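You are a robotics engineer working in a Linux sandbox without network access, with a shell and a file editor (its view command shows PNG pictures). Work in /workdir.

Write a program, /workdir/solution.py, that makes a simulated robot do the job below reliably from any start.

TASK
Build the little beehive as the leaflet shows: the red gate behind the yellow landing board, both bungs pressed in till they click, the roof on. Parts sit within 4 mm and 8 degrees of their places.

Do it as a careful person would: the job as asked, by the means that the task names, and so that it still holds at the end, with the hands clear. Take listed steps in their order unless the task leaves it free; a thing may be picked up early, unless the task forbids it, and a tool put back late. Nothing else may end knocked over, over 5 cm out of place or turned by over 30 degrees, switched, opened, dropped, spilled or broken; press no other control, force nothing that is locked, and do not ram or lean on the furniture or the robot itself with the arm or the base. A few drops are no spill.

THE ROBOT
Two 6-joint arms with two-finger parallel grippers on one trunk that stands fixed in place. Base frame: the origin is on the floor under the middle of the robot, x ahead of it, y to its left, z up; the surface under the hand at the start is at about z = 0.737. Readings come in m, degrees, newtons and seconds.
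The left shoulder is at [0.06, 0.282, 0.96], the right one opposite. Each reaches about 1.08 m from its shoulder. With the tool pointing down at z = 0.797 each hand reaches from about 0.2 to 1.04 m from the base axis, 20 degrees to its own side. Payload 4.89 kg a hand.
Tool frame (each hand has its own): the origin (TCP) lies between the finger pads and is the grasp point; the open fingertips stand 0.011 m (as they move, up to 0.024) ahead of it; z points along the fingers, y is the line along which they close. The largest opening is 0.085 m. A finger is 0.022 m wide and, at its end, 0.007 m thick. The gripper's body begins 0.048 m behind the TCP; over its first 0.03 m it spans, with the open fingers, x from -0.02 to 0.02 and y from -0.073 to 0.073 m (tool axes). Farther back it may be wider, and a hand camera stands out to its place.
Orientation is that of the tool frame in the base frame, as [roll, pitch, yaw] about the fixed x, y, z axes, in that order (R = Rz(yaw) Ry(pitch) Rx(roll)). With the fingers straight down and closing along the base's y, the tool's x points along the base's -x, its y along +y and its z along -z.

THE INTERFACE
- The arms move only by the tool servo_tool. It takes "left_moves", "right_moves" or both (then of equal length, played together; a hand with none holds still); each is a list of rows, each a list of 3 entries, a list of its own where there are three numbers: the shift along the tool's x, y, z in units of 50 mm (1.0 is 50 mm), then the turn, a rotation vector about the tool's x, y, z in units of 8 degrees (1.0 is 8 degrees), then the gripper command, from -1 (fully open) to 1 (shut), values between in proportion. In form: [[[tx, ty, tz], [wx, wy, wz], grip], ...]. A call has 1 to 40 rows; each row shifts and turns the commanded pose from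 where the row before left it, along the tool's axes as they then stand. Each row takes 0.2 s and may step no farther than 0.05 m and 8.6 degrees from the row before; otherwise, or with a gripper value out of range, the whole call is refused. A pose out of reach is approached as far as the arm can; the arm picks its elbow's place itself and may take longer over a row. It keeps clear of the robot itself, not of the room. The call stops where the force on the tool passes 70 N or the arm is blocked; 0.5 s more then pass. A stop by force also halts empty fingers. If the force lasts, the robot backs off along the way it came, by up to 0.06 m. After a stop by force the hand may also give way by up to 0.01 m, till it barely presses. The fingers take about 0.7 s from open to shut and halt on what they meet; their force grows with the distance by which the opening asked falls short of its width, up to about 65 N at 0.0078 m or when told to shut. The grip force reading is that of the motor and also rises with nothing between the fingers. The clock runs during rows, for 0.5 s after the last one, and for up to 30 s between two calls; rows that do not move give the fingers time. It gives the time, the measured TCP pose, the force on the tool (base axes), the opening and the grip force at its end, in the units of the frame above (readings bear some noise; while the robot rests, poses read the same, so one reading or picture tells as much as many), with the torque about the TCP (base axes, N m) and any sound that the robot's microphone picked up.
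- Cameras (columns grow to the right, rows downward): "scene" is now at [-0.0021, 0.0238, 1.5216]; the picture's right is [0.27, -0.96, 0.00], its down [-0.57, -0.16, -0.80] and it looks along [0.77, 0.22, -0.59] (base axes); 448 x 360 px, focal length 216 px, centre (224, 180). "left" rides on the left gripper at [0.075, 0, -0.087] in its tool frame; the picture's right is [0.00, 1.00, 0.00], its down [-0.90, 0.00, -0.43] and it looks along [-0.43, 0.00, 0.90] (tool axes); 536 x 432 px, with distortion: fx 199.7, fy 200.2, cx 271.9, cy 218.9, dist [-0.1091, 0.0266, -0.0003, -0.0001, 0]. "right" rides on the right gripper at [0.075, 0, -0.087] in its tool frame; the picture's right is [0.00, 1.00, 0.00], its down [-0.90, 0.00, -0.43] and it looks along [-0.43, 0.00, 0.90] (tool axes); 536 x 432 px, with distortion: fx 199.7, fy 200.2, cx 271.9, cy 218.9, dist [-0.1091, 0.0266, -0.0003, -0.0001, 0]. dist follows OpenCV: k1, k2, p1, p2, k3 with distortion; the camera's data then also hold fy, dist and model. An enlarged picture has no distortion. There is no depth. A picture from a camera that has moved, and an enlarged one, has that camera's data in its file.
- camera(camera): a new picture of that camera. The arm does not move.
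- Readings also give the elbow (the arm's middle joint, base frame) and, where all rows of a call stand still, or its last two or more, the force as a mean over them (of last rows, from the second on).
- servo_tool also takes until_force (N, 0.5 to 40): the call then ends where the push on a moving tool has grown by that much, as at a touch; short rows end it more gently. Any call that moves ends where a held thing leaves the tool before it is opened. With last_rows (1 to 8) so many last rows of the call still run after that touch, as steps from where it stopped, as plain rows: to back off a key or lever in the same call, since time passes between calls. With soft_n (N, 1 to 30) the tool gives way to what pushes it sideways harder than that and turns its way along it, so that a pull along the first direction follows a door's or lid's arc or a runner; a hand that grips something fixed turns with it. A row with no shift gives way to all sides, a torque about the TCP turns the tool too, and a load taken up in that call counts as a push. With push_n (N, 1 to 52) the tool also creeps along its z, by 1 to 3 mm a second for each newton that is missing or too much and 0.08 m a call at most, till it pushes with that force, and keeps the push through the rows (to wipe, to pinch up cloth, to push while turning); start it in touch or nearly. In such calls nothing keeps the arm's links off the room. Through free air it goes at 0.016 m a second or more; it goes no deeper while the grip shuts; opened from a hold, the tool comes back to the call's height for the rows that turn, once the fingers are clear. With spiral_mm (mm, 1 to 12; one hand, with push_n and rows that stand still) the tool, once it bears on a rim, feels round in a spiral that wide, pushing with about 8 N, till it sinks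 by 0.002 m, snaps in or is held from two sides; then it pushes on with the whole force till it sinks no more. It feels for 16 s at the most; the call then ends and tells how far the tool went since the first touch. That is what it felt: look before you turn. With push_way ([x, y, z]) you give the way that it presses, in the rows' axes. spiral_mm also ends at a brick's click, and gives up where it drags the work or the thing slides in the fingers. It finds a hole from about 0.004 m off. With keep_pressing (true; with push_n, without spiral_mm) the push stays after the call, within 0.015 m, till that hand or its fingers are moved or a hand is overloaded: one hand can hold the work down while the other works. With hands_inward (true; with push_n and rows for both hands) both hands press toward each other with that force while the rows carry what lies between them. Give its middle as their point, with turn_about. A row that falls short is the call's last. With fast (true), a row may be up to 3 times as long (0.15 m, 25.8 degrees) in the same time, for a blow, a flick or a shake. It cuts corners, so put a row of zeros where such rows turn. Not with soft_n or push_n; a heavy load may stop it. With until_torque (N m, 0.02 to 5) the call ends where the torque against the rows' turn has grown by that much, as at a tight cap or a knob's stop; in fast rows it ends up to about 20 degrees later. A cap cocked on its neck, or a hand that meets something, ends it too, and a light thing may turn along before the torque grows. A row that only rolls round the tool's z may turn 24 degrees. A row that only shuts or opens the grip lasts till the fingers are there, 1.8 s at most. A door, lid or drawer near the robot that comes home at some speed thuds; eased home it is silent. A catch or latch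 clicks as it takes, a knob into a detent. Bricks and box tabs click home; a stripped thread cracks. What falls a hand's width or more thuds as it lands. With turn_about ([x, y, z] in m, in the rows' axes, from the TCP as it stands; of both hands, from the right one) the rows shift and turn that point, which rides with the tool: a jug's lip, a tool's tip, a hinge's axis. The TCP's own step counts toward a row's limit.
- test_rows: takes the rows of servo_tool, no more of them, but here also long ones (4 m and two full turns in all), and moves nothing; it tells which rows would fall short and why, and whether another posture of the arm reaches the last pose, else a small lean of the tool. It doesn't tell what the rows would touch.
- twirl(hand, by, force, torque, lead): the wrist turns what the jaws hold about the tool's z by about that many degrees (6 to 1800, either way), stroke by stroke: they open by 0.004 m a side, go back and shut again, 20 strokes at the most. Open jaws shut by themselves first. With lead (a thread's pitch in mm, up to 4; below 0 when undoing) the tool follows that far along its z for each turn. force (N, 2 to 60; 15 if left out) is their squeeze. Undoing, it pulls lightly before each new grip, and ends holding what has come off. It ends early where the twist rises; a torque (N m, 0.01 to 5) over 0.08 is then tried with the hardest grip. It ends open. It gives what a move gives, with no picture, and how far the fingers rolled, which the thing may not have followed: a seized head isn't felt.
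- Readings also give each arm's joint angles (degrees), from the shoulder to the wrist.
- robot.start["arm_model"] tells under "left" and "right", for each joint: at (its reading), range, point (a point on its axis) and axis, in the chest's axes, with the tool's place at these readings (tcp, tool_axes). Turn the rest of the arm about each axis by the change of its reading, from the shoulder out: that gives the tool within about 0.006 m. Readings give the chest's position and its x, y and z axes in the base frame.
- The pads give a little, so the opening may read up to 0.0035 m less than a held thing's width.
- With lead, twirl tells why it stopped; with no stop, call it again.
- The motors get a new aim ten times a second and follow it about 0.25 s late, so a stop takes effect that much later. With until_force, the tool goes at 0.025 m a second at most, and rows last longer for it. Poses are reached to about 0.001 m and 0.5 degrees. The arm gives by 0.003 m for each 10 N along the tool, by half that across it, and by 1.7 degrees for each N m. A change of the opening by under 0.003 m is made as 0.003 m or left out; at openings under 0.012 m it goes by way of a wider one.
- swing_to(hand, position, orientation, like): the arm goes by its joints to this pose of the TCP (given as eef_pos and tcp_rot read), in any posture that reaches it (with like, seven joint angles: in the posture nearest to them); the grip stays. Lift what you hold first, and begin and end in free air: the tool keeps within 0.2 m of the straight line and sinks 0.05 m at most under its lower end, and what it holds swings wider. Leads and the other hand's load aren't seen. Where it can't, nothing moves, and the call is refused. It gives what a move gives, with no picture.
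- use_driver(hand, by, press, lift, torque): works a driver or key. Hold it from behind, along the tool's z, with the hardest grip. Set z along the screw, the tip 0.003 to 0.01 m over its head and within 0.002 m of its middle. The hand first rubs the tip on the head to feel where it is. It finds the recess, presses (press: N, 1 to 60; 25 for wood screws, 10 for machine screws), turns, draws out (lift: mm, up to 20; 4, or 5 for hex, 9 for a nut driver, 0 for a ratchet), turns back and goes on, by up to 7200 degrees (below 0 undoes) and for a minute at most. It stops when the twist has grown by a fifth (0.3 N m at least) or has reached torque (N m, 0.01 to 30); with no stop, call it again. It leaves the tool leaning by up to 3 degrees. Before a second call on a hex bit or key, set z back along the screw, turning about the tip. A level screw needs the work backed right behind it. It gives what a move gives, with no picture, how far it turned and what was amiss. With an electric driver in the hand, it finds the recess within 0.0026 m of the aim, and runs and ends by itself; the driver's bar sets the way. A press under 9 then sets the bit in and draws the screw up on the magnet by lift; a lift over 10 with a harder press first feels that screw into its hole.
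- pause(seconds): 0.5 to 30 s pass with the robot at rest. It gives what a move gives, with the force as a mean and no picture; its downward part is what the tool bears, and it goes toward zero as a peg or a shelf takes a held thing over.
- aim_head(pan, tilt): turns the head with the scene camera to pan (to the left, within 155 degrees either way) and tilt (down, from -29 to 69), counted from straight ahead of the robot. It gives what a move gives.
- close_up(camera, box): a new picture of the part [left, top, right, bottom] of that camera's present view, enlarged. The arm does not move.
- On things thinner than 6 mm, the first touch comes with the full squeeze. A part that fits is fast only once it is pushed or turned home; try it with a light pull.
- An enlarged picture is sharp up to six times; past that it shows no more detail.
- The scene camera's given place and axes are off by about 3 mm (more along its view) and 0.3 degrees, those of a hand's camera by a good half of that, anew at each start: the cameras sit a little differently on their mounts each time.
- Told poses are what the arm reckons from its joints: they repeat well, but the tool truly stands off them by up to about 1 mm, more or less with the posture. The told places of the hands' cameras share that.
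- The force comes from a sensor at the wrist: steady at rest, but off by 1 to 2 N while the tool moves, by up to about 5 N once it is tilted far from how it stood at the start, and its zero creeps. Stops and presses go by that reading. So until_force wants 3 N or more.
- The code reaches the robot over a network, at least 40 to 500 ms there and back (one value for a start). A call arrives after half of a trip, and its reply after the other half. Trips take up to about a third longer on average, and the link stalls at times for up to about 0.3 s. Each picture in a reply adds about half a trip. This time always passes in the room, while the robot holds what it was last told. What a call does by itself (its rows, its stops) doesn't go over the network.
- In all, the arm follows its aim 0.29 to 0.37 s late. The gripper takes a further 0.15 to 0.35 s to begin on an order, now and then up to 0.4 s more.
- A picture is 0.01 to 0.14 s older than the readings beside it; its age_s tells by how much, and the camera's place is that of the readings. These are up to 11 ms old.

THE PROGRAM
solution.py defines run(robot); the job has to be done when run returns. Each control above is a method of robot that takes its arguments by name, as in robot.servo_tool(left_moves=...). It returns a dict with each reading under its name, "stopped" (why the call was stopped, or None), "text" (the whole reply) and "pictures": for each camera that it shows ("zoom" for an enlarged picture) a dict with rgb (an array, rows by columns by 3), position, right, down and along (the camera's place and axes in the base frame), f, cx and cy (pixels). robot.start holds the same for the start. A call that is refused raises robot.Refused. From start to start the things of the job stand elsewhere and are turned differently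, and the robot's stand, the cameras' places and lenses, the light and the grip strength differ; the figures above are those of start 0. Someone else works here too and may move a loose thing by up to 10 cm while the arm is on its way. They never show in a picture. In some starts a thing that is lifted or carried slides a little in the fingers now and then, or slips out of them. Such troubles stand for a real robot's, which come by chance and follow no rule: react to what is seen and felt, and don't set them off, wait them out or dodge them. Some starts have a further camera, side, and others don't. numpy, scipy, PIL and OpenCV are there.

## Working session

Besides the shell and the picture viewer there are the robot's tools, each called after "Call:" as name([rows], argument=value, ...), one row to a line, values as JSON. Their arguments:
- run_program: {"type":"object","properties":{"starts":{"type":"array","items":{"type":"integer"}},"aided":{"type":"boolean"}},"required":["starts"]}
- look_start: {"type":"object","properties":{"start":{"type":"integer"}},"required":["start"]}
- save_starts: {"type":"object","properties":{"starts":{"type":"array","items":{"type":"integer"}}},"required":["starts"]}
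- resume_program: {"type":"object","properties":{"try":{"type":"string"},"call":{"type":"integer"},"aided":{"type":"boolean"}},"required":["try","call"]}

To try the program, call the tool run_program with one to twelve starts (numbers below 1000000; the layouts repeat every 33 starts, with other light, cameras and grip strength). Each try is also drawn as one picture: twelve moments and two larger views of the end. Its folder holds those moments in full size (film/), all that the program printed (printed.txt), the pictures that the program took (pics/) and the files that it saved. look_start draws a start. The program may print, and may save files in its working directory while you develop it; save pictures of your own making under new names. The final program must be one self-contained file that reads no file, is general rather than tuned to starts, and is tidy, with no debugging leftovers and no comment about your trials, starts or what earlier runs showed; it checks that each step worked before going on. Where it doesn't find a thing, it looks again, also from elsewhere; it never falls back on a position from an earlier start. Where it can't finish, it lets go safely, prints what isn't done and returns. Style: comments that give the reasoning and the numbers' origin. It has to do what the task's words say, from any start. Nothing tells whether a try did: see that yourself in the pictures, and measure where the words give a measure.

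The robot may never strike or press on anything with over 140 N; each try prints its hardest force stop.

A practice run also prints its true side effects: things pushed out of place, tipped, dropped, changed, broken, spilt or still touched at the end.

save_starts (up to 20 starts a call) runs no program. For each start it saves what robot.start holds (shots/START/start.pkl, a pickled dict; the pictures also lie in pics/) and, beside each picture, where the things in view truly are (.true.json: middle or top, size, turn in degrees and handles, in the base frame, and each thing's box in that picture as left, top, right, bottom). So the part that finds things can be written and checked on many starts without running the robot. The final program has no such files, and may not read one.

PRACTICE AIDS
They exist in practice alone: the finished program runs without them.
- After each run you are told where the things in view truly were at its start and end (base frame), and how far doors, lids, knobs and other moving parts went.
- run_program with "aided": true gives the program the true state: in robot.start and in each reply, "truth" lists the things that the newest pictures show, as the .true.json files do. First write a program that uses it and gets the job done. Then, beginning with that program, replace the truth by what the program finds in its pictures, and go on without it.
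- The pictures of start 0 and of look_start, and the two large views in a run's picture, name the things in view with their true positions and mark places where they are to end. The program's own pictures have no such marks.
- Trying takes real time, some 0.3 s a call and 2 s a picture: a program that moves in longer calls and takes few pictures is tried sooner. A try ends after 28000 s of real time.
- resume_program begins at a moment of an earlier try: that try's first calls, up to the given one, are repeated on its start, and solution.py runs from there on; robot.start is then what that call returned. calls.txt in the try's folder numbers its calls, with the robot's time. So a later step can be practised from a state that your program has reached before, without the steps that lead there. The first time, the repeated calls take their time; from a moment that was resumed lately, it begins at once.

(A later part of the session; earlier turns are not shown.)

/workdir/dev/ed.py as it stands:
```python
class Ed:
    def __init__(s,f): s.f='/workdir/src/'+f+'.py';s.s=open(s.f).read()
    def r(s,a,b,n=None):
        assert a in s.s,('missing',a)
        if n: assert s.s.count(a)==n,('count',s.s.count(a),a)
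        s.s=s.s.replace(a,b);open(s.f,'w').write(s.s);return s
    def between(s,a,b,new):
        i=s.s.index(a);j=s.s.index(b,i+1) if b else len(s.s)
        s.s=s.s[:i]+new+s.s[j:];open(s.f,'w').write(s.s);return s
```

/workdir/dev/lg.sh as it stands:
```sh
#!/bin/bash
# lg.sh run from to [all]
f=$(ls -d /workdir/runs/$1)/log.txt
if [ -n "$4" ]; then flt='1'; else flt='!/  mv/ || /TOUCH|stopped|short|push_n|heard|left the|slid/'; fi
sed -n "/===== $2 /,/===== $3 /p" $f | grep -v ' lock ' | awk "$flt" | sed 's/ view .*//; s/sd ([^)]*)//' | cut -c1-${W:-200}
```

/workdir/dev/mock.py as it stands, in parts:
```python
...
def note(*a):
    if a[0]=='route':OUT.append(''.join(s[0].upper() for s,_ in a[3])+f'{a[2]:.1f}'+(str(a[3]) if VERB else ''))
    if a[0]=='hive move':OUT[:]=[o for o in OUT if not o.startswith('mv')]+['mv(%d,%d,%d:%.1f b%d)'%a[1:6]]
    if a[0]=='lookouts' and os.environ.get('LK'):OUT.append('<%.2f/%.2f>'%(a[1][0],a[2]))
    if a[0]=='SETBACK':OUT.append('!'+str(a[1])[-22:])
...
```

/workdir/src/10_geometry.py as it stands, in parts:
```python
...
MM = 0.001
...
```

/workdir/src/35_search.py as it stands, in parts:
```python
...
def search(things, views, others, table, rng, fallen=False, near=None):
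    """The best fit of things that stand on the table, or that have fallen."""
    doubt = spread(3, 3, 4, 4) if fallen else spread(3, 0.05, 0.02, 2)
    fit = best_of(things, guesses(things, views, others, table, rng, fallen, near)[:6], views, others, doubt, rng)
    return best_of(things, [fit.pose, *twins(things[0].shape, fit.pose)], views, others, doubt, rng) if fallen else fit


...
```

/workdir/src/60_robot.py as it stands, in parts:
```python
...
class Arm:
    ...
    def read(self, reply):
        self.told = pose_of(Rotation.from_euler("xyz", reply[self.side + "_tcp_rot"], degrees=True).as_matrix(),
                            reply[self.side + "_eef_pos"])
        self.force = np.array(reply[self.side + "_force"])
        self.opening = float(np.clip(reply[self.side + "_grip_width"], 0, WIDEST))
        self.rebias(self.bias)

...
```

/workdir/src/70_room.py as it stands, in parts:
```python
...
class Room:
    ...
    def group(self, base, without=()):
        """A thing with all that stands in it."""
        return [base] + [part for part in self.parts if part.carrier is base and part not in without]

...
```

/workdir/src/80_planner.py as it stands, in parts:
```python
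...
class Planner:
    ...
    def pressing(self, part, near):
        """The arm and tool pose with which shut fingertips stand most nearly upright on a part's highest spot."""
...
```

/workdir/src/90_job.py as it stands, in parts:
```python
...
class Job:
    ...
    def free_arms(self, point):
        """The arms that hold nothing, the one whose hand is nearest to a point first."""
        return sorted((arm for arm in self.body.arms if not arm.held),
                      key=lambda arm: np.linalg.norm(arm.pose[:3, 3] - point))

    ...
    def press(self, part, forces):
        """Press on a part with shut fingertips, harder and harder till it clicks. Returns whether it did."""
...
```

```bash
cd /workdir && cat dev/build.py; cat dev/upto.py; cat > tmp/e15.py <<'EOF'
exec(open('/workdir/dev/ed.py').read())
e=Ed('70_room')
e.r('''        self.clicked = False  # whether it was heard to snap in since it was last let go
''','''        self.presses, self.clicked = 0, False  # since it was last let go: how often it was pressed; whether it snapped in
''')
e.r('''        self.presses, self.clicked = 0, False  # since it was last let go: how often it was pressed; whether it snapped in
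''','''        self.presses = 0  # how often it was pressed since it was last let go
        self.clicked = False  # and whether it was heard to snap in
''')
e=Ed('90_job')
e.r('''        part.carrier, part.pose, part.clicked = carrier, pose, False
''','''        part.carrier, part.pose, part.presses, part.clicked = carrier, pose, 0, False
''')
e.r('''        if proud > 2.5 * MM and aside < 3 * MM and angle < 8:
''','''        if proud > 2.5 * MM and aside < 3 * MM and angle < 8 and part.presses < 2:
''')
e.r('''        arm, target = self.planner.pressing(part, self.free_arms(part.middle)[0])
''','''        part.presses += 1
        arm, target = self.planner.pressing(part, self.free_arms(part.middle)[0])
''')
EOF
python3 tmp/e15.py
cat > dev/presses.py <<'EOF'
_secure = Job.secure
def _forced(self, part):
    ok = _secure(self, part)
    if ok and not part.kind.tight and (part.name != 'frame' or self.done in (5, 9)):
        note('forced press', part.name)
        try:
            self.press(part, (10,))
        except Setback as why:
            note('PRESS FAILED', why); print('PRESS FAILED', why)
        ok = _secure(self, part)
    return ok
Job.secure = _forced
EOF
python3 dev/build.py dev/presses.py
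```

```text
import sys,glob
# build.py [final] [extra files...] : src/*.py (+ debug helpers) -> solution.py
s=''.join(open(f).read() for f in sorted(glob.glob('/workdir/src/*.py')))
if sys.argv[1:2]==['final']: s=''.join(l for l in s.splitlines(True) if not l.rstrip().endswith('#D'))
else:
    for f in ['/workdir/dev/debug.py']+sys.argv[1:]: s+='\n\n'+open(f).read()
open('/workdir/solution.py','w').write(s)
compile(s,'solution.py','exec')
print(len(s.splitlines()),'lines')
_ALL=list(STEPS)
def _build(self):
    self.get_ready();self.persist(self.survey)
    for step in STEPS[:5]:
        note('=====', self.done, step[0]);self.persist(self.put_in, self.room.assign(*step));self.done+=1
    note('=====',5,'end')
Job.build=_build
ATTEMPTS=3
2763 lines
```

Call:
run_program(starts=[89,56,3,10])

```text
start 89: the program ran to its end; ended at 978 s after 487 calls; force stops 0; side effects: none; picture: runs/024_start89/film.png
truly, at the start (base frame, m): hive floor middle [0.863, 0.122, 0.821], turned 96.0 degrees; end wall middle [0.712, -0.12, 0.815], turned -86.0 degrees; end wall middle [0.721, -0.256, 0.815], turned -86.0 degrees; plain long wall middle [0.672, -0.191, 0.815], turned -86.0 degrees; numbered long wall middle [0.623, -0.194, 0.815], turned -86.0 degrees; entrance gate middle [0.646, 0.063, 0.803], turned -101.0 degrees; wax frame middle [0.848, -0.076, 0.827], turned -81.0 degrees; wax frame middle [0.853, -0.109, 0.827], turned -81.0 degrees; wax frame middle [0.859, -0.143, 0.827], turned -81.0 degrees; wax frame middle [0.865, -0.176, 0.827], turned -81.0 degrees; wax frame middle [0.87, -0.21, 0.827], turned -81.0 degrees; queen excluder middle [0.876, -0.241, 0.821], turned -81.0 degrees; syrup feeder middle [0.882, -0.281, 0.827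], turned -81.0 degrees; crown board middle [0.698, 0.462, 0.762], turned -91.0 degrees; hive roof middle [0.893, 0.444, 0.791], turned -94.0 degrees; cork bung middle [0.653, 0.233, 0.76], turned 23.0 degrees
truly, at the end (base frame, m): hive floor middle [0.863, 0.121, 0.821], turned 96.0 degrees; end wall middle [0.859, 0.006, 0.825], turned 6.0 degrees; end wall middle [0.836, 0.233, 0.825], turned 6.0 degrees; plain long wall middle [0.788, 0.113, 0.825], turned 96.0 degrees; numbered long wall middle [0.913, 0.126, 0.825], turned 96.0 degrees; entrance gate middle [0.93, 0.087, 0.813], turned 96.0 degrees; wax frame middle [0.857, 0.032, 0.833], turned -84.0 degrees; wax frame middle [0.854, 0.063, 0.833], turned -84.0 degrees; wax frame middle [0.85, 0.094, 0.833], turned -84.0 degrees; wax frame middle [0.848, 0.125, 0.833], turned -84.0 degrees; wax frame middle [0.845, 0.156, 0.833], turned -84.0 degrees; queen excluder middle [0.842, 0.176, 0.827], turned -84.0 degrees; syrup feeder middle [0.839, 0.199, 0.833], turned -84.0 degrees; crown board middle [0.847, 0.12, 0.895], turned -84.0 degrees; hive roof middle [0.848, 0.121, 0.915], turned -84.0 degrees; cork bung middle [0.84, 0.195, 0.894], turned 121.0 degrees
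The hive is built.

start 56: the program ran to its end; ended at 971 s after 488 calls; force stops 0; side effects: none; picture: runs/024_start56/film.png
truly, at the start (base frame, m): hive floor middle [0.863, 0.122, 0.813], turned 96.0 degrees; end wall middle [0.712, -0.12, 0.808], turned -86.0 degrees; end wall middle [0.721, -0.256, 0.808], turned -86.0 degrees; plain long wall middle [0.672, -0.191, 0.808], turned -86.0 degrees; numbered long wall middle [0.623, -0.194, 0.808], turned -86.0 degrees; entrance gate middle [0.646, 0.063, 0.795], turned -101.0 degrees; wax frame middle [0.848, -0.076, 0.819], turned -81.0 degrees; wax frame middle [0.853, -0.109, 0.819], turned -81.0 degrees; wax frame middle [0.859, -0.143, 0.819], turned -81.0 degrees; wax frame middle [0.865, -0.176, 0.819], turned -81.0 degrees; wax frame middle [0.87, -0.21, 0.819], turned -81.0 degrees; queen excluder middle [0.876, -0.241, 0.813], turned -81.0 degrees; syrup feeder middle [0.882, -0.281, 0.819], turned -81.0 degrees; crown board middle [0.698, 0.462, 0.754], turned -91.0 degrees; hive roof middle [0.893, 0.444, 0.784], turned -94.0 degrees; cork bung middle [0.653, 0.233, 0.752], turned 23.0 degrees
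truly, at the end (base frame, m): hive floor middle [0.863, 0.121, 0.813], turned 96.0 degrees; end wall middle [0.86, 0.006, 0.818], turned 6.0 degrees; end wall middle [0.835, 0.233, 0.818], turned 6.0 degrees; plain long wall middle [0.788, 0.113, 0.818], turned 96.0 degrees; numbered long wall middle [0.913, 0.126, 0.818], turned 96.0 degrees; entrance gate middle [0.93, 0.087, 0.805], turned 96.0 degrees; wax frame middle [0.858, 0.033, 0.825], turned -84.0 degrees; wax frame middle [0.853, 0.064, 0.825], turned -84.0 degrees; wax frame middle [0.851, 0.094, 0.825], turned -84.0 degrees; wax frame middle [0.847, 0.125, 0.825], turned -84.0 degrees; wax frame middle [0.845, 0.156, 0.825], turned -84.0 degrees; queen excluder middle [0.843, 0.177, 0.819], turned -84.0 degrees; syrup feeder middle [0.84, 0.2, 0.825], turned -84.0 degrees; crown board middle [0.848, 0.119, 0.887], turned -84.0 degrees; hive roof middle [0.848, 0.119, 0.907], turned -84.0 degrees; cork bung middle [0.84, 0.194, 0.886], turned -171.0 degrees
The hive is built.

start 3: the program ran to its end; ended at 1129 s after 520 calls; force stops 0; side effects: none; picture: runs/024_start3/film.png
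truly, at the start (base frame, m): hive floor middle [0.782, 0.125, 0.801], turned -94.0 degrees; end wall middle [0.633, -0.114, 0.796], turned -102.0 degrees; end wall middle [0.605, -0.247, 0.796], turned -102.0 degrees; plain long wall middle [0.575, -0.172, 0.796], turned -102.0 degrees; numbered long wall middle [0.527, -0.162, 0.796], turned -102.0 degrees; entrance gate middle [0.571, 0.104, 0.737], turned -127.0 degrees; wax frame middle [0.782, -0.102, 0.807], turned -66.0 degrees; wax frame middle [0.796, -0.133, 0.807], turned -66.0 degrees; wax frame middle [0.809, -0.164, 0.807], turned -66.0 degrees; wax frame middle [0.823, -0.196, 0.807], turned -66.0 degrees; wax frame middle [0.837, -0.227, 0.807], turned -66.0 degrees; queen excluder middle [0.849, -0.256, 0.801], turned -66.0 degrees; syrup feeder middle [0.865, -0.293, 0.807], turned -66.0 degrees; crown board middle [0.662, 0.457, 0.742], turned -96.0 degrees; hive roof middle [0.861, 0.423, 0.772], turned -97.0 degrees; cork bung middle [0.67, 0.267, 0.74], turned -96.0 degrees
truly, at the end (base frame, m): hive floor middle [0.782, 0.126, 0.801], turned -94.0 degrees; end wall middle [0.806, 0.238, 0.806], turned 176.0 degrees; end wall middle [0.788, 0.011, 0.806], turned 176.0 degrees; plain long wall middle [0.858, 0.121, 0.806], turned -94.0 degrees; numbered long wall middle [0.733, 0.131, 0.806], turned -94.0 degrees; entrance gate middle [0.722, 0.171, 0.794], turned -94.0 degrees; wax frame middle [0.804, 0.213, 0.813], turned -94.0 degrees; wax frame middle [0.801, 0.182, 0.813], turned -94.0 degrees; wax frame middle [0.799, 0.151, 0.813], turned -94.0 degrees; wax frame middle [0.797, 0.12, 0.813], turned -94.0 degrees; wax frame middle [0.794, 0.089, 0.813], turned -94.0 degrees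; queen excluder middle [0.793, 0.069, 0.807], turned -95.0 degrees; syrup feeder middle [0.791, 0.045, 0.813], turned -94.0 degrees; crown board middle [0.798, 0.125, 0.876], turned -94.0 degrees; hive roof middle [0.799, 0.126, 0.895], turned 86.0 degrees; cork bung middle [0.792, 0.05, 0.875], turned 100.0 degrees
The hive is built.

start 10: the program ran to its end; ended at 1310 s after 653 calls; force stops 0; side effects: none; picture: runs/024_start10/film.png
truly, at the start (base frame, m): hive floor middle [0.821, 0.138, 0.813], turned 89.0 degrees; end wall middle [0.702, -0.132, 0.807], turned -104.0 degrees; end wall middle [0.669, -0.264, 0.807], turned -104.0 degrees; plain long wall middle [0.642, -0.187, 0.807], turned -104.0 degrees; numbered long wall middle [0.594, -0.175, 0.807], turned -104.0 degrees; entrance gate middle [0.64, 0.062, 0.795], turned -62.0 degrees; wax frame middle [0.892, -0.101, 0.819], turned -104.0 degrees; wax frame middle [0.884, -0.134, 0.819], turned -104.0 degrees; wax frame middle [0.875, -0.167, 0.819], turned -104.0 degrees; wax frame middle [0.867, -0.2, 0.819], turned -104.0 degrees; wax frame middle [0.858, -0.233, 0.819], turned -104.0 degrees; queen excluder middle [0.85, -0.264, 0.813], turned -104.0 degrees; syrup feeder middle [0.84, -0.302, 0.819], turned -104.0 degrees; crown board middle [0.716, 0.449, 0.754], turned 78.0 degrees; hive roof middle [0.925, 0.428, 0.783], turned -93.0 degrees; cork bung middle [0.68, 0.234, 0.752], turned 60.0 degrees
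truly, at the end (base frame, m): hive floor middle [0.822, 0.137, 0.813], turned 88.0 degrees; end wall middle [0.803, 0.023, 0.818], turned -2.0 degrees; end wall middle [0.81, 0.252, 0.817], turned -2.0 degrees; plain long wall middle [0.746, 0.138, 0.817], turned 88.0 degrees; numbered long wall middle [0.871, 0.135, 0.817], turned 88.0 degrees; entrance gate middle [0.883, 0.095, 0.805], turned 88.0 degrees; wax frame middle [0.803, 0.05, 0.825], turned -92.0 degrees; wax frame middle [0.804, 0.08, 0.825], turned -92.0 degrees; wax frame middle [0.805, 0.111, 0.825], turned -91.0 degrees; wax frame middle [0.805, 0.142, 0.825], turned -92.0 degrees; wax frame middle [0.807, 0.173, 0.825], turned -91.0 degrees; queen excluder middle [0.808, 0.193, 0.819], turned -92.0 degrees; syrup feeder middle [0.808, 0.218, 0.825], turned -92.0 degrees; crown board middle [0.807, 0.138, 0.887], turned -92.0 degrees; hive roof middle [0.808, 0.137, 0.907], turned -92.0 degrees; cork bung middle [0.805, 0.063, 0.887], turned -58.0 degrees
Setback: the plain long wall slipped out of the fingers
PRESS FAILED the gate feels higher than it looks
Setback: the feeder does not sit right
Setback: the feeder cannot be taken as planned
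Setback: the feeder cannot be taken as planned
Setback: the feeder cannot be taken as planned
The hive is built.
```

```bash
cd /workdir && for r in 89 56 3 10; do echo == $r; grep -A3 "forced press" runs/024_start$r/log.txt | grep -E "forced|push_n|FAILED" | cut -c1-130 | paste - - | awk '{print $4,$5,$6,$7,$14,$15,$16,$17,$18,$19,$20,$21,$22,$23,$24,$25,$26,$27}' | cut -c1-130 | head -3; done; W=150 dev/lg.sh 024_start10 11 12 | grep -v lookouts | head -90
```

```text
== 89
end wall [156|36] forced              
plain long wall [290|44]              
gate [414|52] forced press              
== 56
end wall [146|34] forced              
plain long wall [279|41]              
gate [411|49] forced press              
== 3
end wall [199|44] forced              
plain long wall [316|51]              
gate [486|62] forced press              
== 10
end wall [152|34] forced              
plain long wall [340|56]              
gate [481|66] forced press              
[752|94] ===== 11 feeder
[752|94] route feeder 2.0 [('right', 'tcp 0 -16 13 z 0.0 0.7 -0.7 x 0 -1 -1')]
[761|94] snap 62 study feeder [0.82 0.92]  dpart (-0.1 -0.4 -0.7 | -0.38 0.20 0.08) dbase (0.1 -0.2 -0.1 | -0.02 -0.05 0.04)
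[780|96] snap 63 study feeder [0.84 0.84]  dhold (-1.4 -0.1 2.0 | 0.00 1.47 0.44) dbase (-0.2 -0.6 0.6 | 0.03 0.02 -0.05)
[784|97] snap 64 study feeder [0.78 0.87]  dhold (-0.4 -0.0 -0.0 | -0.06 0.28 0.07) dbase (-0.7 -0.2 0.6 | 0.02 0.02 -0.00)
[789|97] off at entry (-0.6 0.4 -0.6 | 0.18 -0.16 0.03)
[796|97]   mv r 33 {'until_force': 5} [789.1 218.5 905.7] (0.1 -0.2 7.5 | 0.00 0.10 -0.00) F [ 0.  -0.1  0.2] w 34.0 stopped in row 31 (right hand): T
[796|97] lowered to 19.0 drop 11.500000000000002
[798|97]   mv r 6 {'until_force': 5} [788.8 218.5 905.7] (-0.3 0.0 7.5 | 0.00 -0.00 0.00) F [0.2 0.1 0.7] w 34.0 stopped in row 4 (right hand): TOUCH;
[798|97] lowered to 19.0 drop 11.500000000000002
[805|99] snap 65 study feeder [0.85 0.87]  dhold (0.5 -1.0 -3.6 | 1.06 -1.00 1.18) dbase (0.5 0.3 0.1 | -0.01 0.01 -0.10)
[810|99] off at entry (-0.3 0.5 0.6 | 0.08 -0.08 0.10)
[818|99]   mv r 34 {'until_force': 5} [792.  219.9 896.5] (0.5 0.2 -0.1 | 0.00 -0.00 0.00) F [-1.1  0.1  0.4] w 34.0 stopped in row 34 (right hand): T
[818|99] lowered to 11.4 drop 11.500000000000002
[822|100] snap 66 study feeder [0.76 0.89]  dpart (-3.1 1.1 4.8 | 1.79 0.03 0.36) dbase (0.5 -0.4 0.3 | 0.03 0.01 0.04)
[822|100] seated (1.1 4.2 4.7 | 0.07 -1.77 0.60) [4.08 5.22 0.37]
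[834|102] snap 67 study feeder [0.83 0.82]  dpart (3.8 0.0 5.2 | -2.62 -0.90 2.24) dbase (-0.0 -0.5 0.4 | 0.08 -0.01 0.02)
[834|103] seated (1.4 0.3 9.3 | -0.85 0.91 2.83) [ 2.69 10.03  2.78]
[845|105] snap 68 study feeder [0.91 0.85]  dpart (-0.1 0.5 2.1 | 0.81 -0.82 -0.46) dbase (0.2 0.5 0.4 | 0.05 -0.00 -0.02)
[845|105] seated (1.4 0.6 11.0 | -1.66 0.16 2.38) [ 2.59 11.29  2.67]
[856|105]   mv l 13 {'until_force': 4} [864.8 219.3 910.5] (0.5 -0.7 2.6 | -0.06 0.01 0.13) F [-0.7  0.4  0.6] w 0.0 stopped in row 13 (left hand): TO
[858|105]   mv l 7 {'push_n': 10} [865.6 219.3 910.2] (0.8 0.0 -0.3 | 0.17 -0.26 0.00) F [-0.8  0.9 10.4] w 0.0  
[861|107] snap 69 study feeder [0.93 0.89]  dpart (0.1 1.2 0.3 | 1.02 -0.11 0.16) dbase (0.2 1.0 0.1 | 0.06 -0.00 0.03)
[861|107] seated (1.7 0.7 11.0 | -1.76 -0.81 2.50) [ 2.47 10.93  2.88]
[867|108] snap 70 study feeder [0.94 0.9 ]  dpart (-0.3 -0.4 0.2 | -0.10 0.16 -0.07) dbase (-0.3 -0.4 0.4 | 0.05 -0.01 -0.01)
[867|108] seated (1.7 0.7 10.7 | -1.59 -0.66 2.44) [ 2.41 10.94  2.77]
[872|111] snap 71 study feeder [0.94 0.89]  dpart (-0.0 -0.1 0.5 | 0.03 -0.07 0.05) dbase (-0.1 -0.1 0.5 | 0.05 -0.02 -0.01)
[872|111] seated (1.7 0.6 10.7 | -1.63 -0.65 2.51) [ 2.41 10.97  2.84]
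[872|111] SETBACK the feeder does not sit right
[879|111] snap 72 stock
[884|112] snap 73 study feeder [0.91 0.89]  dpart (-0.2 -0.6 -0.1 | -0.16 -0.01 -0.16) dbase (-0.5 -0.6 0.3 | 0.05 -0.02 0.01)
[884|112] seated (1.7 0.3 10.2 | -1.62 -0.43 2.35) [ 2.21 10.63  2.7 ]
[888|114] snap 74 study feeder [0.93 0.86]  dpart (0.1 -0.1 0.7 | 0.05 0.08 0.04) dbase (0.4 -0.1 0.5 | 0.06 -0.01 -0.01)
[888|115] seated (1.7 0.6 10.4 | -1.53 -0.43 2.40) [ 2.52 10.92  2.72]
[894|117] snap 75 study feeder [0.94 0.88]  dpart (0.0 0.4 0.8 | 0.13 0.03 0.02) dbase (0.2 0.4 0.6 | 0.06 -0.00 0.03)
[894|117] seated (1.7 0.7 10.5 | -1.50 -0.51 2.40) [ 2.48 10.94  2.64]
[905|117]   mv l 13 {'until_force': 4} [865.6 219.8 910.2] (1.2 -0.5 2.7 | 0.19 0.20 -0.08) F [ 0.  -0.1  0.3] w 0.0 stopped in row 13 (left hand): TO
[907|117]   mv l 7 {'push_n': 10} [866.6 220.1 910.1] (1.0 0.3 -0.1 | 0.08 -0.29 -0.00) F [-0.9  0.2 10.1] w 0.0  
[910|119] snap 76 study feeder [0.91 0.89]  dpart (0.1 0.6 0.6 | 0.47 -0.32 0.11) dbase (0.1 0.5 0.1 | 0.04 -0.01 -0.02)
[910|119] seated (1.8 0.7 11.0 | -1.81 -0.94 2.52) [ 2.52 10.93  2.94]
[915|120] snap 77 study feeder [0.92 0.9 ]  dpart (-0.2 -0.4 0.1 | -0.03 0.21 -0.05) dbase (-0.1 -0.4 0.3 | 0.05 -0.01 0.03)
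[915|120] seated (1.8 0.7 10.7 | -1.60 -0.85 2.44) [ 2.39 11.    2.79]
[926|123] snap 78 study feeder [0.94 0.88]  dpart (-0.2 -0.4 0.4 | -0.09 -0.07 0.08) dbase (-0.3 -0.3 0.3 | 0.06 -0.05 0.01)
[926|123] seated (1.8 0.6 10.7 | -1.62 -0.71 2.52) [ 2.47 11.12  2.88]
[926|123] route feeder 1.76 [('left', 'tcp 0 6 15 z 0.0 -0.3 -1.0 x 0 1 -0')]
[938|124] snap 79 study feeder [0.95 0.82]  dpart (0.3 -0.6 0.4 | 0.01 -0.10 -0.30) dbase (-0.3 -0.6 0.4 | 0.08 0.01 -0.01)
[938|124] SETBACK the feeder cannot be taken as planned
[943|124] snap 80 stock
[948|126] snap 81 study feeder [0.93 0.88]  dpart (-0.5 -0.1 0.4 | 0.24 0.09 0.11) dbase (-0.3 -0.2 0.3 | 0.08 -0.01 -0.01)
[948|126] seated (1.9 0.3 10.5 | -1.64 -0.81 2.35) [ 2.28 10.79  2.71]
[952|128] snap 82 study feeder [0.95 0.85]  dpart (0.5 0.1 0.7 | 0.04 0.00 0.05) dbase (0.6 0.1 0.5 | 0.07 -0.01 -0.02)
[952|128] seated (2.0 0.5 10.6 | -1.63 -0.78 2.42) [ 2.47 11.07  2.8 ]
[958|130] snap 83 study feeder [0.92 0.85]  dpart (-0.1 -0.2 0.7 | 0.05 -0.01 0.04) dbase (-0.1 -0.2 0.5 | 0.09 -0.00 0.02)
[958|130] seated (2.0 0.5 10.6 | -1.64 -0.74 2.44) [ 2.49 11.1   2.8 ]
[958|130] route feeder 1.86 [('left', 'tcp 0 6 15 z 0.0 -0.3 -1.0 x 0 1 -0')]
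[964|131] snap 84 study feeder [0.95 0.84]  dpart (0.1 -0.2 0.6 | 0.07 -0.08 -0.14) dbase (-0.3 -0.1 0.5 | 0.10 0.02 0.01)
[964|132] SETBACK the feeder cannot be taken as planned
[969|132] snap 85 stock
[974|133] snap 86 study feeder [0.92 0.88]  dpart (-0.4 -0.3 0.2 | 0.10 0.08 0.04) dbase (-0.3 -0.2 0.3 | 0.08 -0.01 -0.01)
[974|133] seated (1.9 0.3 10.3 | -1.65 -0.72 2.34) [ 2.22 10.68  2.71]
[978|135] snap 87 study feeder [0.94 0.86]  dpart (0.3 -0.1 0.8 | 0.06 0.08 0.03) dbase (0.6 -0.1 0.5 | 0.07 -0.01 -0.02)
[978|136] seated (1.9 0.5 10.5 | -1.56 -0.71 2.39) [ 2.43 10.98  2.73]
[984|138] snap 88 study feeder [0.95 0.87]  dpart (0.2 0.4 1.0 | 0.10 -0.16 0.04) dbase (0.3 0.5 0.6 | 0.05 0.00 0.04)
[984|138] seated (1.9 0.6 10.8 | -1.72 -0.76 2.39) [ 2.45 11.13  2.78]
[984|140] route feeder 2.23 [('left', 'tcp 0 24 14 z 0.0 -0.0 -1.0 x 0 1 -0')]
[993|141] snap 89 study feeder [0.96 0.83]  dpart (0.4 -0.4 0.3 | 0.04 0.09 -0.12) dbase (-0.2 -0.4 0.5 | 0.08 0.04 0.00)
[993|141] SETBACK the feeder cannot be taken as planned
[999|141] snap 90 stock
[1005|143] snap 91 study feeder [0.92 0.89]  dpart (-0.7 -0.2 0.4 | 0.15 0.05 0.07) dbase (-0.4 -0.2 0.3 | 0.07 -0.00 -0.01)
[1005|143] seated (1.9 0.4 10.4 | -1.61 -0.79 2.35) [ 2.28 10.76  2.72]
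[1009|145] snap 92 study feeder [0.94 0.86]  dpart (0.2 0.1 0.7 | 0.07 0.01 0.03) dbase (0.3 0.0 0.5 | 0.05 -0.00 -0.04)
[1009|146] seated (1.9 0.5 10.5 | -1.60 -0.81 2.42) [ 2.46 11.    2.79]
[1015|148] snap 93 study feeder [0.94 0.88]  dpart (-0.1 0.4 0.7 | 0.11 0.03 0.03) dbase (0.1 0.4 0.6 | 0.05 0.00 0.03)
[1015|148] seated (1.9 0.6 10.6 | -1.57 -0.87 2.42) [ 2.47 10.94  2.71]
[1015|150] route feeder 2.02 [('left', 'tcp 0 -2 15 z 0.0 -0.3 -1.0 x 0 1 -0')]
[1024|151] snap 94 study feeder [0.95 0.85]  dpart (0.3 -0.5 0.5 | 0.07 -0.10 -0.12) dbase (-0.3 -0.6 0.4 | 0.07 0.03 0.02)
[1046|153] snap 95 study feeder [0.93 0.83]  dhold (0.3 -0.2 0.8 | -0.51 -0.02 0.74) dbase (-0.2 -0.7 0.4 | 0.07 -0.01 -0.04)
[1051|155] snap 96 study feeder [0.93 0.85]  dhold (0.1 0.0 -0.1 | 0.03 0.00 -0.10) dbase (-0.1 -0.1 0.4 | 0.05 -0.04 -0.01)
[1055|155] off at entry (0.2 0.5 -0.0 | -0.27 0.09 0.13)
[1062|155] lowered to 10.8 drop 10.000000000000002
[1066|156] snap 97 study feeder [0.97 0.86]  dpart (-0.8 1.0 0.0 | 0.19 0.25 -0.18) dbase (-0.1 0.4 0.3 | 0.06 -0.01 0.02)
[1066|156] seated (-0.0 0.8 -0.6 | 0.29 -0.07 0.08) [ 0.75 -0.22  0.39]
[1066|156] forced press feeder
[1080|156]   mv l 13 {'until_force': 4} [865.8 215.7 896.9] (0.3 0.0 2.0 | -0.15 0.00 0.25) F [ 0.1 -0.1  0.4] w 0.0 stopped in row 13 (left hand): TO
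[1082|156]   mv l 7 {'push_n': 10} [866.3 215.7 896.8] (0.5 0.0 -0.1 | 0.00 -0.10 0.00) F [-1.1  0.3 10.2] w 0.0  
[1085|158] snap 98 study feeder [0.96 0.83]  dpart (0.1 1.5 0.1 | 0.74 0.18 -0.19) dbase (0.3 0.3 0.3 | 0.04 -0.01 -0.08)
[1085|158] seated (0.5 0.4 -0.7 | 0.21 -0.63 0.23) [ 0.5  -0.22  0.2 ]
[1085|158] ===== 12 crown board
```

```bash
cd /workdir && grep -B2 -A14 "forced press gate" runs/024_start10/log.txt | cut -c1-190
```

```text
[423|61] snap 33 study gate [0.98 0.92] sd (1.2 0.2 0.3 | 0.15 0.77 0.18) dpart (0.0 -0.7 -2.5 | 1.65 -0.01 0.02) dbase (0.1 -0.1 -0.3 | 0.04 0.01 -0.01) view (0.1 0.3 -0.3 | 0.07 -0.18 0.05
[423|61] seated (0.0 -0.0 0.9 | 0.06 -1.38 0.07) [0.96 0.5  1.43]
[423|61] forced press gate
[427|61]   mv l 8  [882.1  96.8 898.2] (-1.4 1.5 3.4 | 0.31 0.03 -0.15) F [-2.8  3.2  7.4] w 0.0  
[429|61]   mv l 3  [882.1  96.8 898.2]  F [-2.5  3.3  7.2] w 0.0  
[430|61]   mv l 15 {'until_force': 4} [882.2  96.7 898.3] (-1.3 1.3 26.5 | 0.22 0.08 -0.15) F [-0.4  0.3  1.1] w 0.0 stopped in row 3 (left hand): TOUCH; the commanded pose now lies on the r
[431|61]   mv l 2  [884.1  94.9 904.9] (0.6 -0.4 0.1 | -0.24 -0.12 0.25) F [-0.2  0.4 -0.1] w 0.0  
[432|61]   mv l 2  [884.   94.8 904.8] (0.5 -0.5 0.0 | -0.24 -0.12 0.25) F [-0.3  0.4 -0.3] w 0.0  
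[432|61] PRESS FAILED the gate feels higher than it looks
[432|61] lookouts [0.62] 0.76
[432|62] lock hive floor [0.83, 0.81]
[432|62] lock gate [0.96]
[432|62] snap 34 study gate [0.92 0.85] sd (0.3 0.3 0.7 | 0.21 0.29 0.31) dpart (0.3 -0.9 -2.3 | -1.21 0.16 0.65) dbase (0.6 -0.5 -0.3 | 0.05 0.00 -0.05) view (0.6 0.3 -0.5 | -0.02 -0.17 0.0
[432|62] seated (-0.3 0.2 -1.0 | 0.19 -0.12 0.77) [ 0.88 -1.33  0.76]
[432|62] ===== 5 frame
[432|62] route frame 1.55 [('right', 'tcp 0 -6 13 z 0.0 0.3 -1.0 x 0 -1 -0')]
[440|62]   mv l 25  [ 502.7  550.9 1173.1] (2.7 0.9 3.1 | 0.28 0.23 -0.25) F [ 0.   0.2 -0.5] w 0.0  
```

```bash
cd /workdir && cat dev/common.py | head -50; for d in runs/01[6-9]_* runs/02*; do grep -H "Setback" $d/printed.txt; done | sed 's/.*Setback: //' | sort | uniq -c | sort -rn; ls -d runs/01[6-9]_* runs/02* | wc -l
```

```text
import sys,json,glob,time,pickle;sys.path.insert(0,'/workdir/dev')
from tools import *
for f in sorted(glob.glob('/workdir/src/*.py')):exec(compile(open(f).read(),f,'exec'))
LK=[Linkage([0.06,0.42,0.96]),Linkage([0.06,-0.42,0.96])]
def parts_of(arms,own=None):
    out=[]
    for i,(P,w) in enumerate(arms):
        out.append(Thing('hand',hand_shape(round(w/MM)),P))
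        if i!=own: out+=[Thing("link", rod_shape(round(np.linalg.norm(b - a) / MM), round(r / MM)),pose_of(frame_along(b - a), a)) for a,b,r in LK[i].links(P)]
    return out
def view_of(d,doubt=None,own=None): return View(d,d['pose'].copy(),spread(.1,.1,.01,.01) if doubt is None else doubt,parts_of(d['arms'],own))
def truth(s):
    T={}
    for t in json.load(open(f'/workdir/shots/{s}/pics/000_scene.true.json'))['things']:T.setdefault(t['name'],[]).append(t)
    return T
def data(s): return pickle.load(open(sorted(glob.glob(f'/workdir/runs/00[78]_start{s}/data.pkl'))[-1],'rb'))['views']
exec(open('/workdir/dev/debug.py').read());_LOG[0]=sys.stdout
def snap(*a):pass
@functools.lru_cache(None)
def shape_named(n):
    return {'hive floor':floor_shape,'wall rack':wall_rack_shape,'frame rack':frame_rack_shape,"gate's stand":stand_shape,'leaflet':leaflet_shape,'end wall':end_wall_shape,'plain long wall':lambda:long_wall_shape(False),'numbered long wall':lambda:long_wall_shape(True),'gate':gate_shape,'frame':frame_shape,'excluder':excluder_shape,'feeder':feeder_shape,'crown board':crown_shape,'bung':bung_shape,'roof':roof_shape,'fingertips':lambda:fingertips_shape(0.06)}[n]()
def load(run,n):
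    D=pickle.load(open(glob.glob(f'/workdir/runs/{run}')[0]+f'/s{int(n):03d}.pkl','rb'));V=[]
    for d in D['views']:
        v=View(dict(d,rgb=cv2.imdecode(d['rgb'],1)),d['pose'],d['doubt'],parts_of(d['arms'],d['own']));v.told=d['told'];v.arms=d['arms'];v.own=d['own'];V.append(v)
    T=[]
    for n,P,c,b in D['things']:
        t=Thing(n,shape_named(n),P);t.cname=c;t.before=b;T.append(t)
    return V,T
def wire(v,things,centre,r,size=550,gain=True):
    im=np.ascontiguousarray(v.rgb[:,:,::-1].astype(np.uint8))
    p=v.project(centre)[0].astype(int);x0,y0=max(p[0]-r,0),max(p[1]-r,0)
    c=np.zeros((2*r,2*r,3),np.uint8);q=im[y0:y0+2*r,x0:x0+2*r];c[:q.shape[0],:q.shape[1]]=q
    if gain:c=np.clip((c/255.)**0.7*280,0,255).astype(np.uint8)
    c=cv2.resize(c,(size,size),interpolation=cv2.INTER_CUBIC);k=size/(2*r)
    for t in things:
        for s in t.shape.solids:
            P=(v.project(apply(t.pose,s.corners))[0]-[x0,y0]+.5)*k-.5
            e=apply(inverse(t.pose),v.eye)
            for i,j,f,g in s.edges:
                if max(s.planes[f]@np.r_[e,1],s.planes[g]@np.r_[e,1])>0:
                    cv2.line(c,tuple((P[i]*16).astype(int).tolist()),tuple((P[j]*16).astype(int).tolist()),(255,255,0),1,cv2.LINE_AA,4)
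    return c
exec(open('/workdir/dev/faces.py').read())
     14 the end wall slipped out of the fingers
     12 the frame slipped out of the fingers
     10 the roof slipped out of the fingers
     10 the gate cannot be brought to its place
      8 the gate slipped out of the fingers
      7 the bung slipped out of the fingers
      6 the feeder slipped out of the fingers
      6 the excluder slipped out of the fingers
      5 the plain long wall slipped out of the fingers
      5 the numbered long wall slipped out of the fingers
      4 the hive floor is not where it was
      4 the bung has not been found
      3 the gate is not where it was
      3 the gate does not sit right
      3 the gate cannot be taken as planned
      3 the feeder does not sit right
      3 the feeder cannot be taken as planned
      2 the crown board slipped out of the fingers
      2 the bung is not where it was
      2 no arm can bring the excluder to its place
      1 the roof was missed by the fingers
      1 the gate has not been found
      1 the fingers missed the excluder
      1 the feeder is not where it was
      1 the feeder does not go in
      1 the excluder has not been found
      1 the excluder does not sit right
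      1 the crown board is not where it was
53
```

```bash
cd /workdir && for d in runs/01[6-9]_* runs/02*; do [ -f $d/log.txt ] && awk -v d=${d#runs/} '/===== 11/{f=1} /===== 12/{f=0} f&&/route feeder/{r=$0; sub(/.*route feeder /,"",r); printf "\n%s %s |", d, substr(r,1,60)} f&&/lowered to/{printf " %s/%.1f", $4, $6} f&&/seated/{s=$0; sub(/.*\[/,"",s); if(!(d in seen)){printf " S[%s", s; seen[d]=1}}' $d/log.txt; done | cut -c1-170
```

```text
016_start40 0.61 [('right', 'tcp 0 -6 12 z 0.0 0.3 -1.0 x 0 -1 -0')] | 12.7/13.0 S[624|80] seated (-0.8 -1.6 0.2 | -0.26 0.27 0.08)
016_start43 2.0 [('right', 'tcp 0 -16 13 z 0.0 0.7 -0.7 x 0 -1 -1')] | 29.4/11.5 29.8/11.5 11.5/11.5 S[549|72] seated (-0.8 1.0 5.6 | 1.61 0.87 0.19)
016_start43 1.9 [('left', 'tcp 0 16 14 z 0.0 -0.0 -1.0 x 0 1 -0')] | 11.3/10.0
016_start45 1.44 [('right', 'tcp 0 -11 15 z 0.0 0.5 -0.9 x 0 -1 -1')] | 20.1/11.5 20.1/11.5 11.8/11.5 S[561|77] seated (0.7 0.5 -0.3 | 0.09 -1.30 -0.64)
016_start46 0.61 [('right', 'tcp 0 -6 12 z 0.0 0.3 -1.0 x 0 -1 -0')] | 12.1/13.0 S[577|66] seated (-0.7 0.3 0.0 | 0.08 -0.15 0.01)
016_start47 2.46 [('right', 'tcp 0 -48 13 z 0.0 0.7 -0.7 x 0 -1 -1')] | 19.1/11.5 19.1/11.5 12.2/11.5 S[717|89] seated (0.3 -0.2 -0.3 | -0.15 -0.97 -0.43)
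016_start48 2.0 [('left', 'tcp 0 -16 13 z 0.0 0.7 -0.7 x 0 -1 -1')] | 11.4/11.5 S[583|73] seated (-0.1 -1.3 -0.8 | -0.05 -0.43 -0.02)
016_start67 1.91 [('left', 'tcp 0 -43 15 z 0.0 0.5 -0.9 x 0 -1 -1')] | 12.7/11.5 S[531|76] seated (0.9 0.6 -0.4 | 0.16 -2.36 -0.01)
016_start69 0.61 [('right', 'tcp 0 -6 12 z 0.0 0.3 -1.0 x 0 -1 -0')] | 20.3/13.0 20.3/13.0 14.7/13.0 S[598|93] seated (-0.4 -0.2 0.1 | -0.02 -0.03 -0.01)
016_start71 1.56 [('right', 'tcp 0 -27 15 z 0.0 0.5 -0.9 x 0 -1 -1')] | 19.5/11.5 19.4/11.5 12.2/11.5 S[550|74] seated (-0.2 -1.0 -0.1 | -0.10 -0.31 -0.19)
016_start75 2.12 [('left', 'tcp 0 -32 13 z 0.0 0.7 -0.7 x 0 -1 -1')] | 19.9/11.5 19.8/11.5 19.4/11.5 19.4/11.5 19.5/11.5 19.4/11.5 19.8/11.5 19.6/11.5 19.5/11.5
016_start75 8.05 [('left', 'tcp 1 -20 4 z 0.0 0.7 -0.7 x -0 -1 -1'), ('r |
016_start75 4.47 [('right', 'tcp -0 38 5 z 0.0 -0.3 -1.0 x 0 1 -0'), ('l | 12.0/11.5 S[865|120] seated (-0.1 -0.6 -1.4 | 0.13 -0.03 -0.31)
016_start83 1.71 [('right', 'tcp 0 -35 15 z 0.0 0.5 -0.9 x 0 -1 -1')] | 11.5/11.5 S[541|76] seated (-0.1 -0.4 -0.3 | -0.12 -0.39 0.05)
016_start85 1.44 [('right', 'tcp 0 -11 15 z 0.0 0.5 -0.9 x 0 -1 -1')] | 12.0/11.5 S[804|105] seated (-1.2 -1.0 0.2 | -0.11 0.50 -0.52)
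018_start101 0.87 [('right', 'tcp 0 -30 12 z 0.0 0.3 -1.0 x 0 -1 -0')] |
018_start101 0.87 [('right', 'tcp 0 -30 12 z 0.0 0.3 -1.0 x 0 -1 -0')] | 12.8/13.0 S[953|151] seated (-0.3 1.9 0.6 | 0.79 -0.56 0.23)
018_start103 0.61 [('right', 'tcp 0 -6 12 z 0.0 0.3 -1.0 x 0 -1 -0')] |
018_start103 0.61 [('right', 'tcp 0 -6 12 z 0.0 0.3 -1.0 x 0 -1 -0')] | 12.9/13.0 S[781|119] seated (-0.3 0.9 -0.0 | 0.37 -0.27 -0.09)
018_start105 0.61 [('right', 'tcp 0 -6 12 z 0.0 0.3 -1.0 x 0 -1 -0')] |
018_start105 0.61 [('right', 'tcp 0 -6 12 z 0.0 0.3 -1.0 x 0 -1 -0')] | 12.5/13.0 S[1067|144] seated (-0.1 -0.1 -1.2 | -0.50 -0.11 -0.25)
018_start110 0.61 [('right', 'tcp 0 -6 12 z 0.0 0.3 -1.0 x 0 -1 -0')] | 12.7/13.0 S[967|142] seated (-1.1 0.0 -0.2 | -0.17 0.05 -0.28)
018_start117 2.0 [('right', 'tcp 0 -16 13 z 0.0 0.7 -0.7 x 0 -1 -1')] | 11.0/11.5 S[728|93] seated (-2.0 -0.5 0.1 | -0.26 1.35 -0.32)
018_start99 0.61 [('right', 'tcp 0 -6 12 z 0.0 0.3 -1.0 x 0 -1 -0')] | 13.6/13.0 S[1001|147] seated (-0.3 -1.3 -0.4 | -0.75 -0.11 0.15)
019_start132 0.61 [('right', 'tcp 0 -6 12 z 0.0 0.3 -1.0 x 0 -1 -0')] | 13.2/13.0 S[896|147] seated (-0.4 -1.0 -0.2 | -0.43 -0.43 -0.44)
019_start134 0.64 [('right', 'tcp 0 -14 12 z 0.0 0.3 -1.0 x 0 -1 -0')] | 11.9/13.0 S[1012|126] seated (-0.0 0.9 -0.2 | 0.11 -0.31 0.24)
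019_start136 0.61 [('right', 'tcp 0 -6 12 z 0.0 0.3 -1.0 x 0 -1 -0')] |
019_start136 0.61 [('right', 'tcp 0 -6 12 z 0.0 0.3 -1.0 x 0 -1 -0')] | 12.6/13.0 S[894|124] seated (-0.2 0.0 -0.0 | 0.04 -0.96 0.45)
019_start138 0.61 [('right', 'tcp 0 -6 12 z 0.0 0.3 -1.0 x 0 -1 -0')] |
019_start138 0.61 [('right', 'tcp 0 6 12 z 0.0 -0.3 -1.0 x 0 1 -0')] | 12.5/13.0 S[879|124] seated (-0.8 -0.6 -0.2 | -0.37 -0.34 -0.30)
019_start143 0.61 [('right', 'tcp 0 -6 12 z 0.0 0.3 -1.0 x 0 -1 -0')] |
019_start143 8.63 [('left', 'tcp -10 69 -6 z 1.0 0.0 0.0 x 0 1 0'), ('rig |
019_start143 3.61 [('left', 'tcp -10 69 -6 z 1.0 0.0 0.0 x 0 1 0'), ('rig | 13.1/13.0 S[760|97] seated (-0.6 -0.7 0.4 | 0.09 -0.08 -0.21)
023_start122 2.0 [('right', 'tcp 0 -16 13 z 0.0 0.7 -0.7 x 0 -1 -1')] | 11.2/11.5 S[0.25 0.33 0.23]
023_start54 3.66 [('left', 'tcp 0 -44 9 z 0.0 0.9 -0.5 x 0 -1 -1')] | 13.8/13.0 S[0.79 0.12 0.1 ]
023_start55 0.61 [('right', 'tcp 0 -6 12 z 0.0 0.3 -1.0 x 0 -1 -0')] | 12.6/13.0 S[ 0.57 -0.14  0.67]
023_start56 2.0 [('right', 'tcp 0 -16 13 z 0.0 0.7 -0.7 x 0 -1 -1')] | 11.2/11.5 S[0.61 0.61 0.27]
023_start57 1.71 [('left', 'tcp 0 -35 15 z 0.0 0.5 -0.9 x 0 -1 -1')] | 12.2/11.5 S[0.98 0.82 0.17]
023_start64 0.61 [('left', 'tcp 0 -6 12 z 0.0 0.3 -1.0 x 0 -1 -0')] | 19.0/13.0 19.0/13.0 12.6/13.0 S[1.23 0.11 0.44]
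023_start87 3.66 [('left', 'tcp 0 -44 9 z 0.0 0.9 -0.5 x 0 -1 -1')] | 14.2/13.0 S[0.6  0.27 0.19]
023_start89 3.06 [('right', 'tcp 0 -44 9 z 0.0 0.9 -0.5 x 0 -1 -1')] | 19.7/13.0 19.7/13.0 13.0/13.0 S[5.23 8.37 0.87]
023_start89 1.33 [('left', 'tcp 0 -24 14 z 0.0 -0.0 -1.0 x 0 -1 0')] | 11.9/8.5 11.9/8.5 11.3/8.5 11.3/8.5 11.5/8.5 11.4/8.5 11.2/8.5 11.0/8.5
024_start10 2.0 [('right', 'tcp 0 -16 13 z 0.0 0.7 -0.7 x 0 -1 -1')] | 19.0/11.5 19.0/11.5 11.4/11.5 S[4.08 5.22 0.37]
024_start10 1.76 [('left', 'tcp 0 6 15 z 0.0 -0.3 -1.0 x 0 1 -0')] |
024_start10 1.86 [('left', 'tcp 0 6 15 z 0.0 -0.3 -1.0 x 0 1 -0')] |
024_start10 2.23 [('left', 'tcp 0 24 14 z 0.0 -0.0 -1.0 x 0 1 -0')] |
024_start10 2.02 [('left', 'tcp 0 -2 15 z 0.0 -0.3 -1.0 x 0 1 -0')] | 10.8/10.0
024_start3 0.61 [('right', 'tcp 0 -6 12 z 0.0 0.3 -1.0 x 0 -1 -0')] | 13.8/13.0 S[0.31 0.3  0.37]
024_start56 2.0 [('right', 'tcp 0 -16 13 z 0.0 0.7 -0.7 x 0 -1 -1')] | 10.9/11.5 S[0.7  0.7  0.11]
024_start89 2.0 [('right', 'tcp 0 -16 13 z 0.0 0.7 -0.7 x 0 -1 -1')] | 18.9/11.5 18.9/11.5 11.3/11.5 S[0.86 0.25 0.47]
```

```bash
cd /workdir && python3 - <<'EOF'
import glob,re,collections
H=collections.defaultdict(list);N=collections.Counter()
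for f in sorted(glob.glob('runs/01[4-9]_*/log.txt')+glob.glob('runs/02*/log.txt')):
    name=None;first=False
    for l in open(f):
        m=re.search(r'===== \d+ (.*)',l)
        if m:name=m.group(1)
        if 'off at entry' in l:first=True;N[name]+=1
        m=re.search(r'lowered to (\S+) drop (\S+)',l)
        if m and first:
            first=False
            if float(m.group(1))>float(m.group(2))+2.5:H[name].append(round(float(m.group(1))))
for k in N:print(k,N[k],sorted(H[k]))
EOF
```

```text
end wall 103 [6, 7, 8]
plain long wall 51 [6]
numbered long wall 50 [5, 6, 19, 27]
gate 49 [14, 21, 26, 50]
frame 225 [5, 10, 10, 10, 10, 10, 10, 10, 11, 11, 11, 11, 11, 11, 11, 11, 11, 11, 11, 11, 11, 11, 11, 11, 11, 11, 11, 12, 12, 12, 86, 86, 86]
excluder 42 [11]
feeder 79 [11, 11, 12, 12, 19, 19, 19, 19, 19, 19, 20, 20, 20, 20, 20, 20, 20, 20, 29, 97, 98, 98, 98, 99, 99, 100, 101, 102, 102, 102, 103, 103, 103, 105, 106]
crown board 46 [12, 13, 14, 15]
bung 92 [4, 5, 6, 6, 6, 6, 6, 6, 6, 6, 6, 6, 6, 6, 6, 6, 6, 6, 6, 6, 6, 6, 6, 6, 6, 6, 6, 6, 6, 6, 6, 6, 6, 6, 6, 6, 6, 6, 6, 6, 6, 6, 6, 6, 6, 6, 6, 6, 6, 6, 6, 6, 6, 6, 7, 7, 7, 7, 7, 7, 7, 7, 7, 7, 7, 7, 7, 7, 7, 7, 7, 7, 7, 7, 7, 7, 7, 7, 7, 7, 7, 7, 7, 7, 7, 7, 7, 7, 7, 8, 8]
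roof 43 [8, 8, 17, 17, 18, 18, 19]
```

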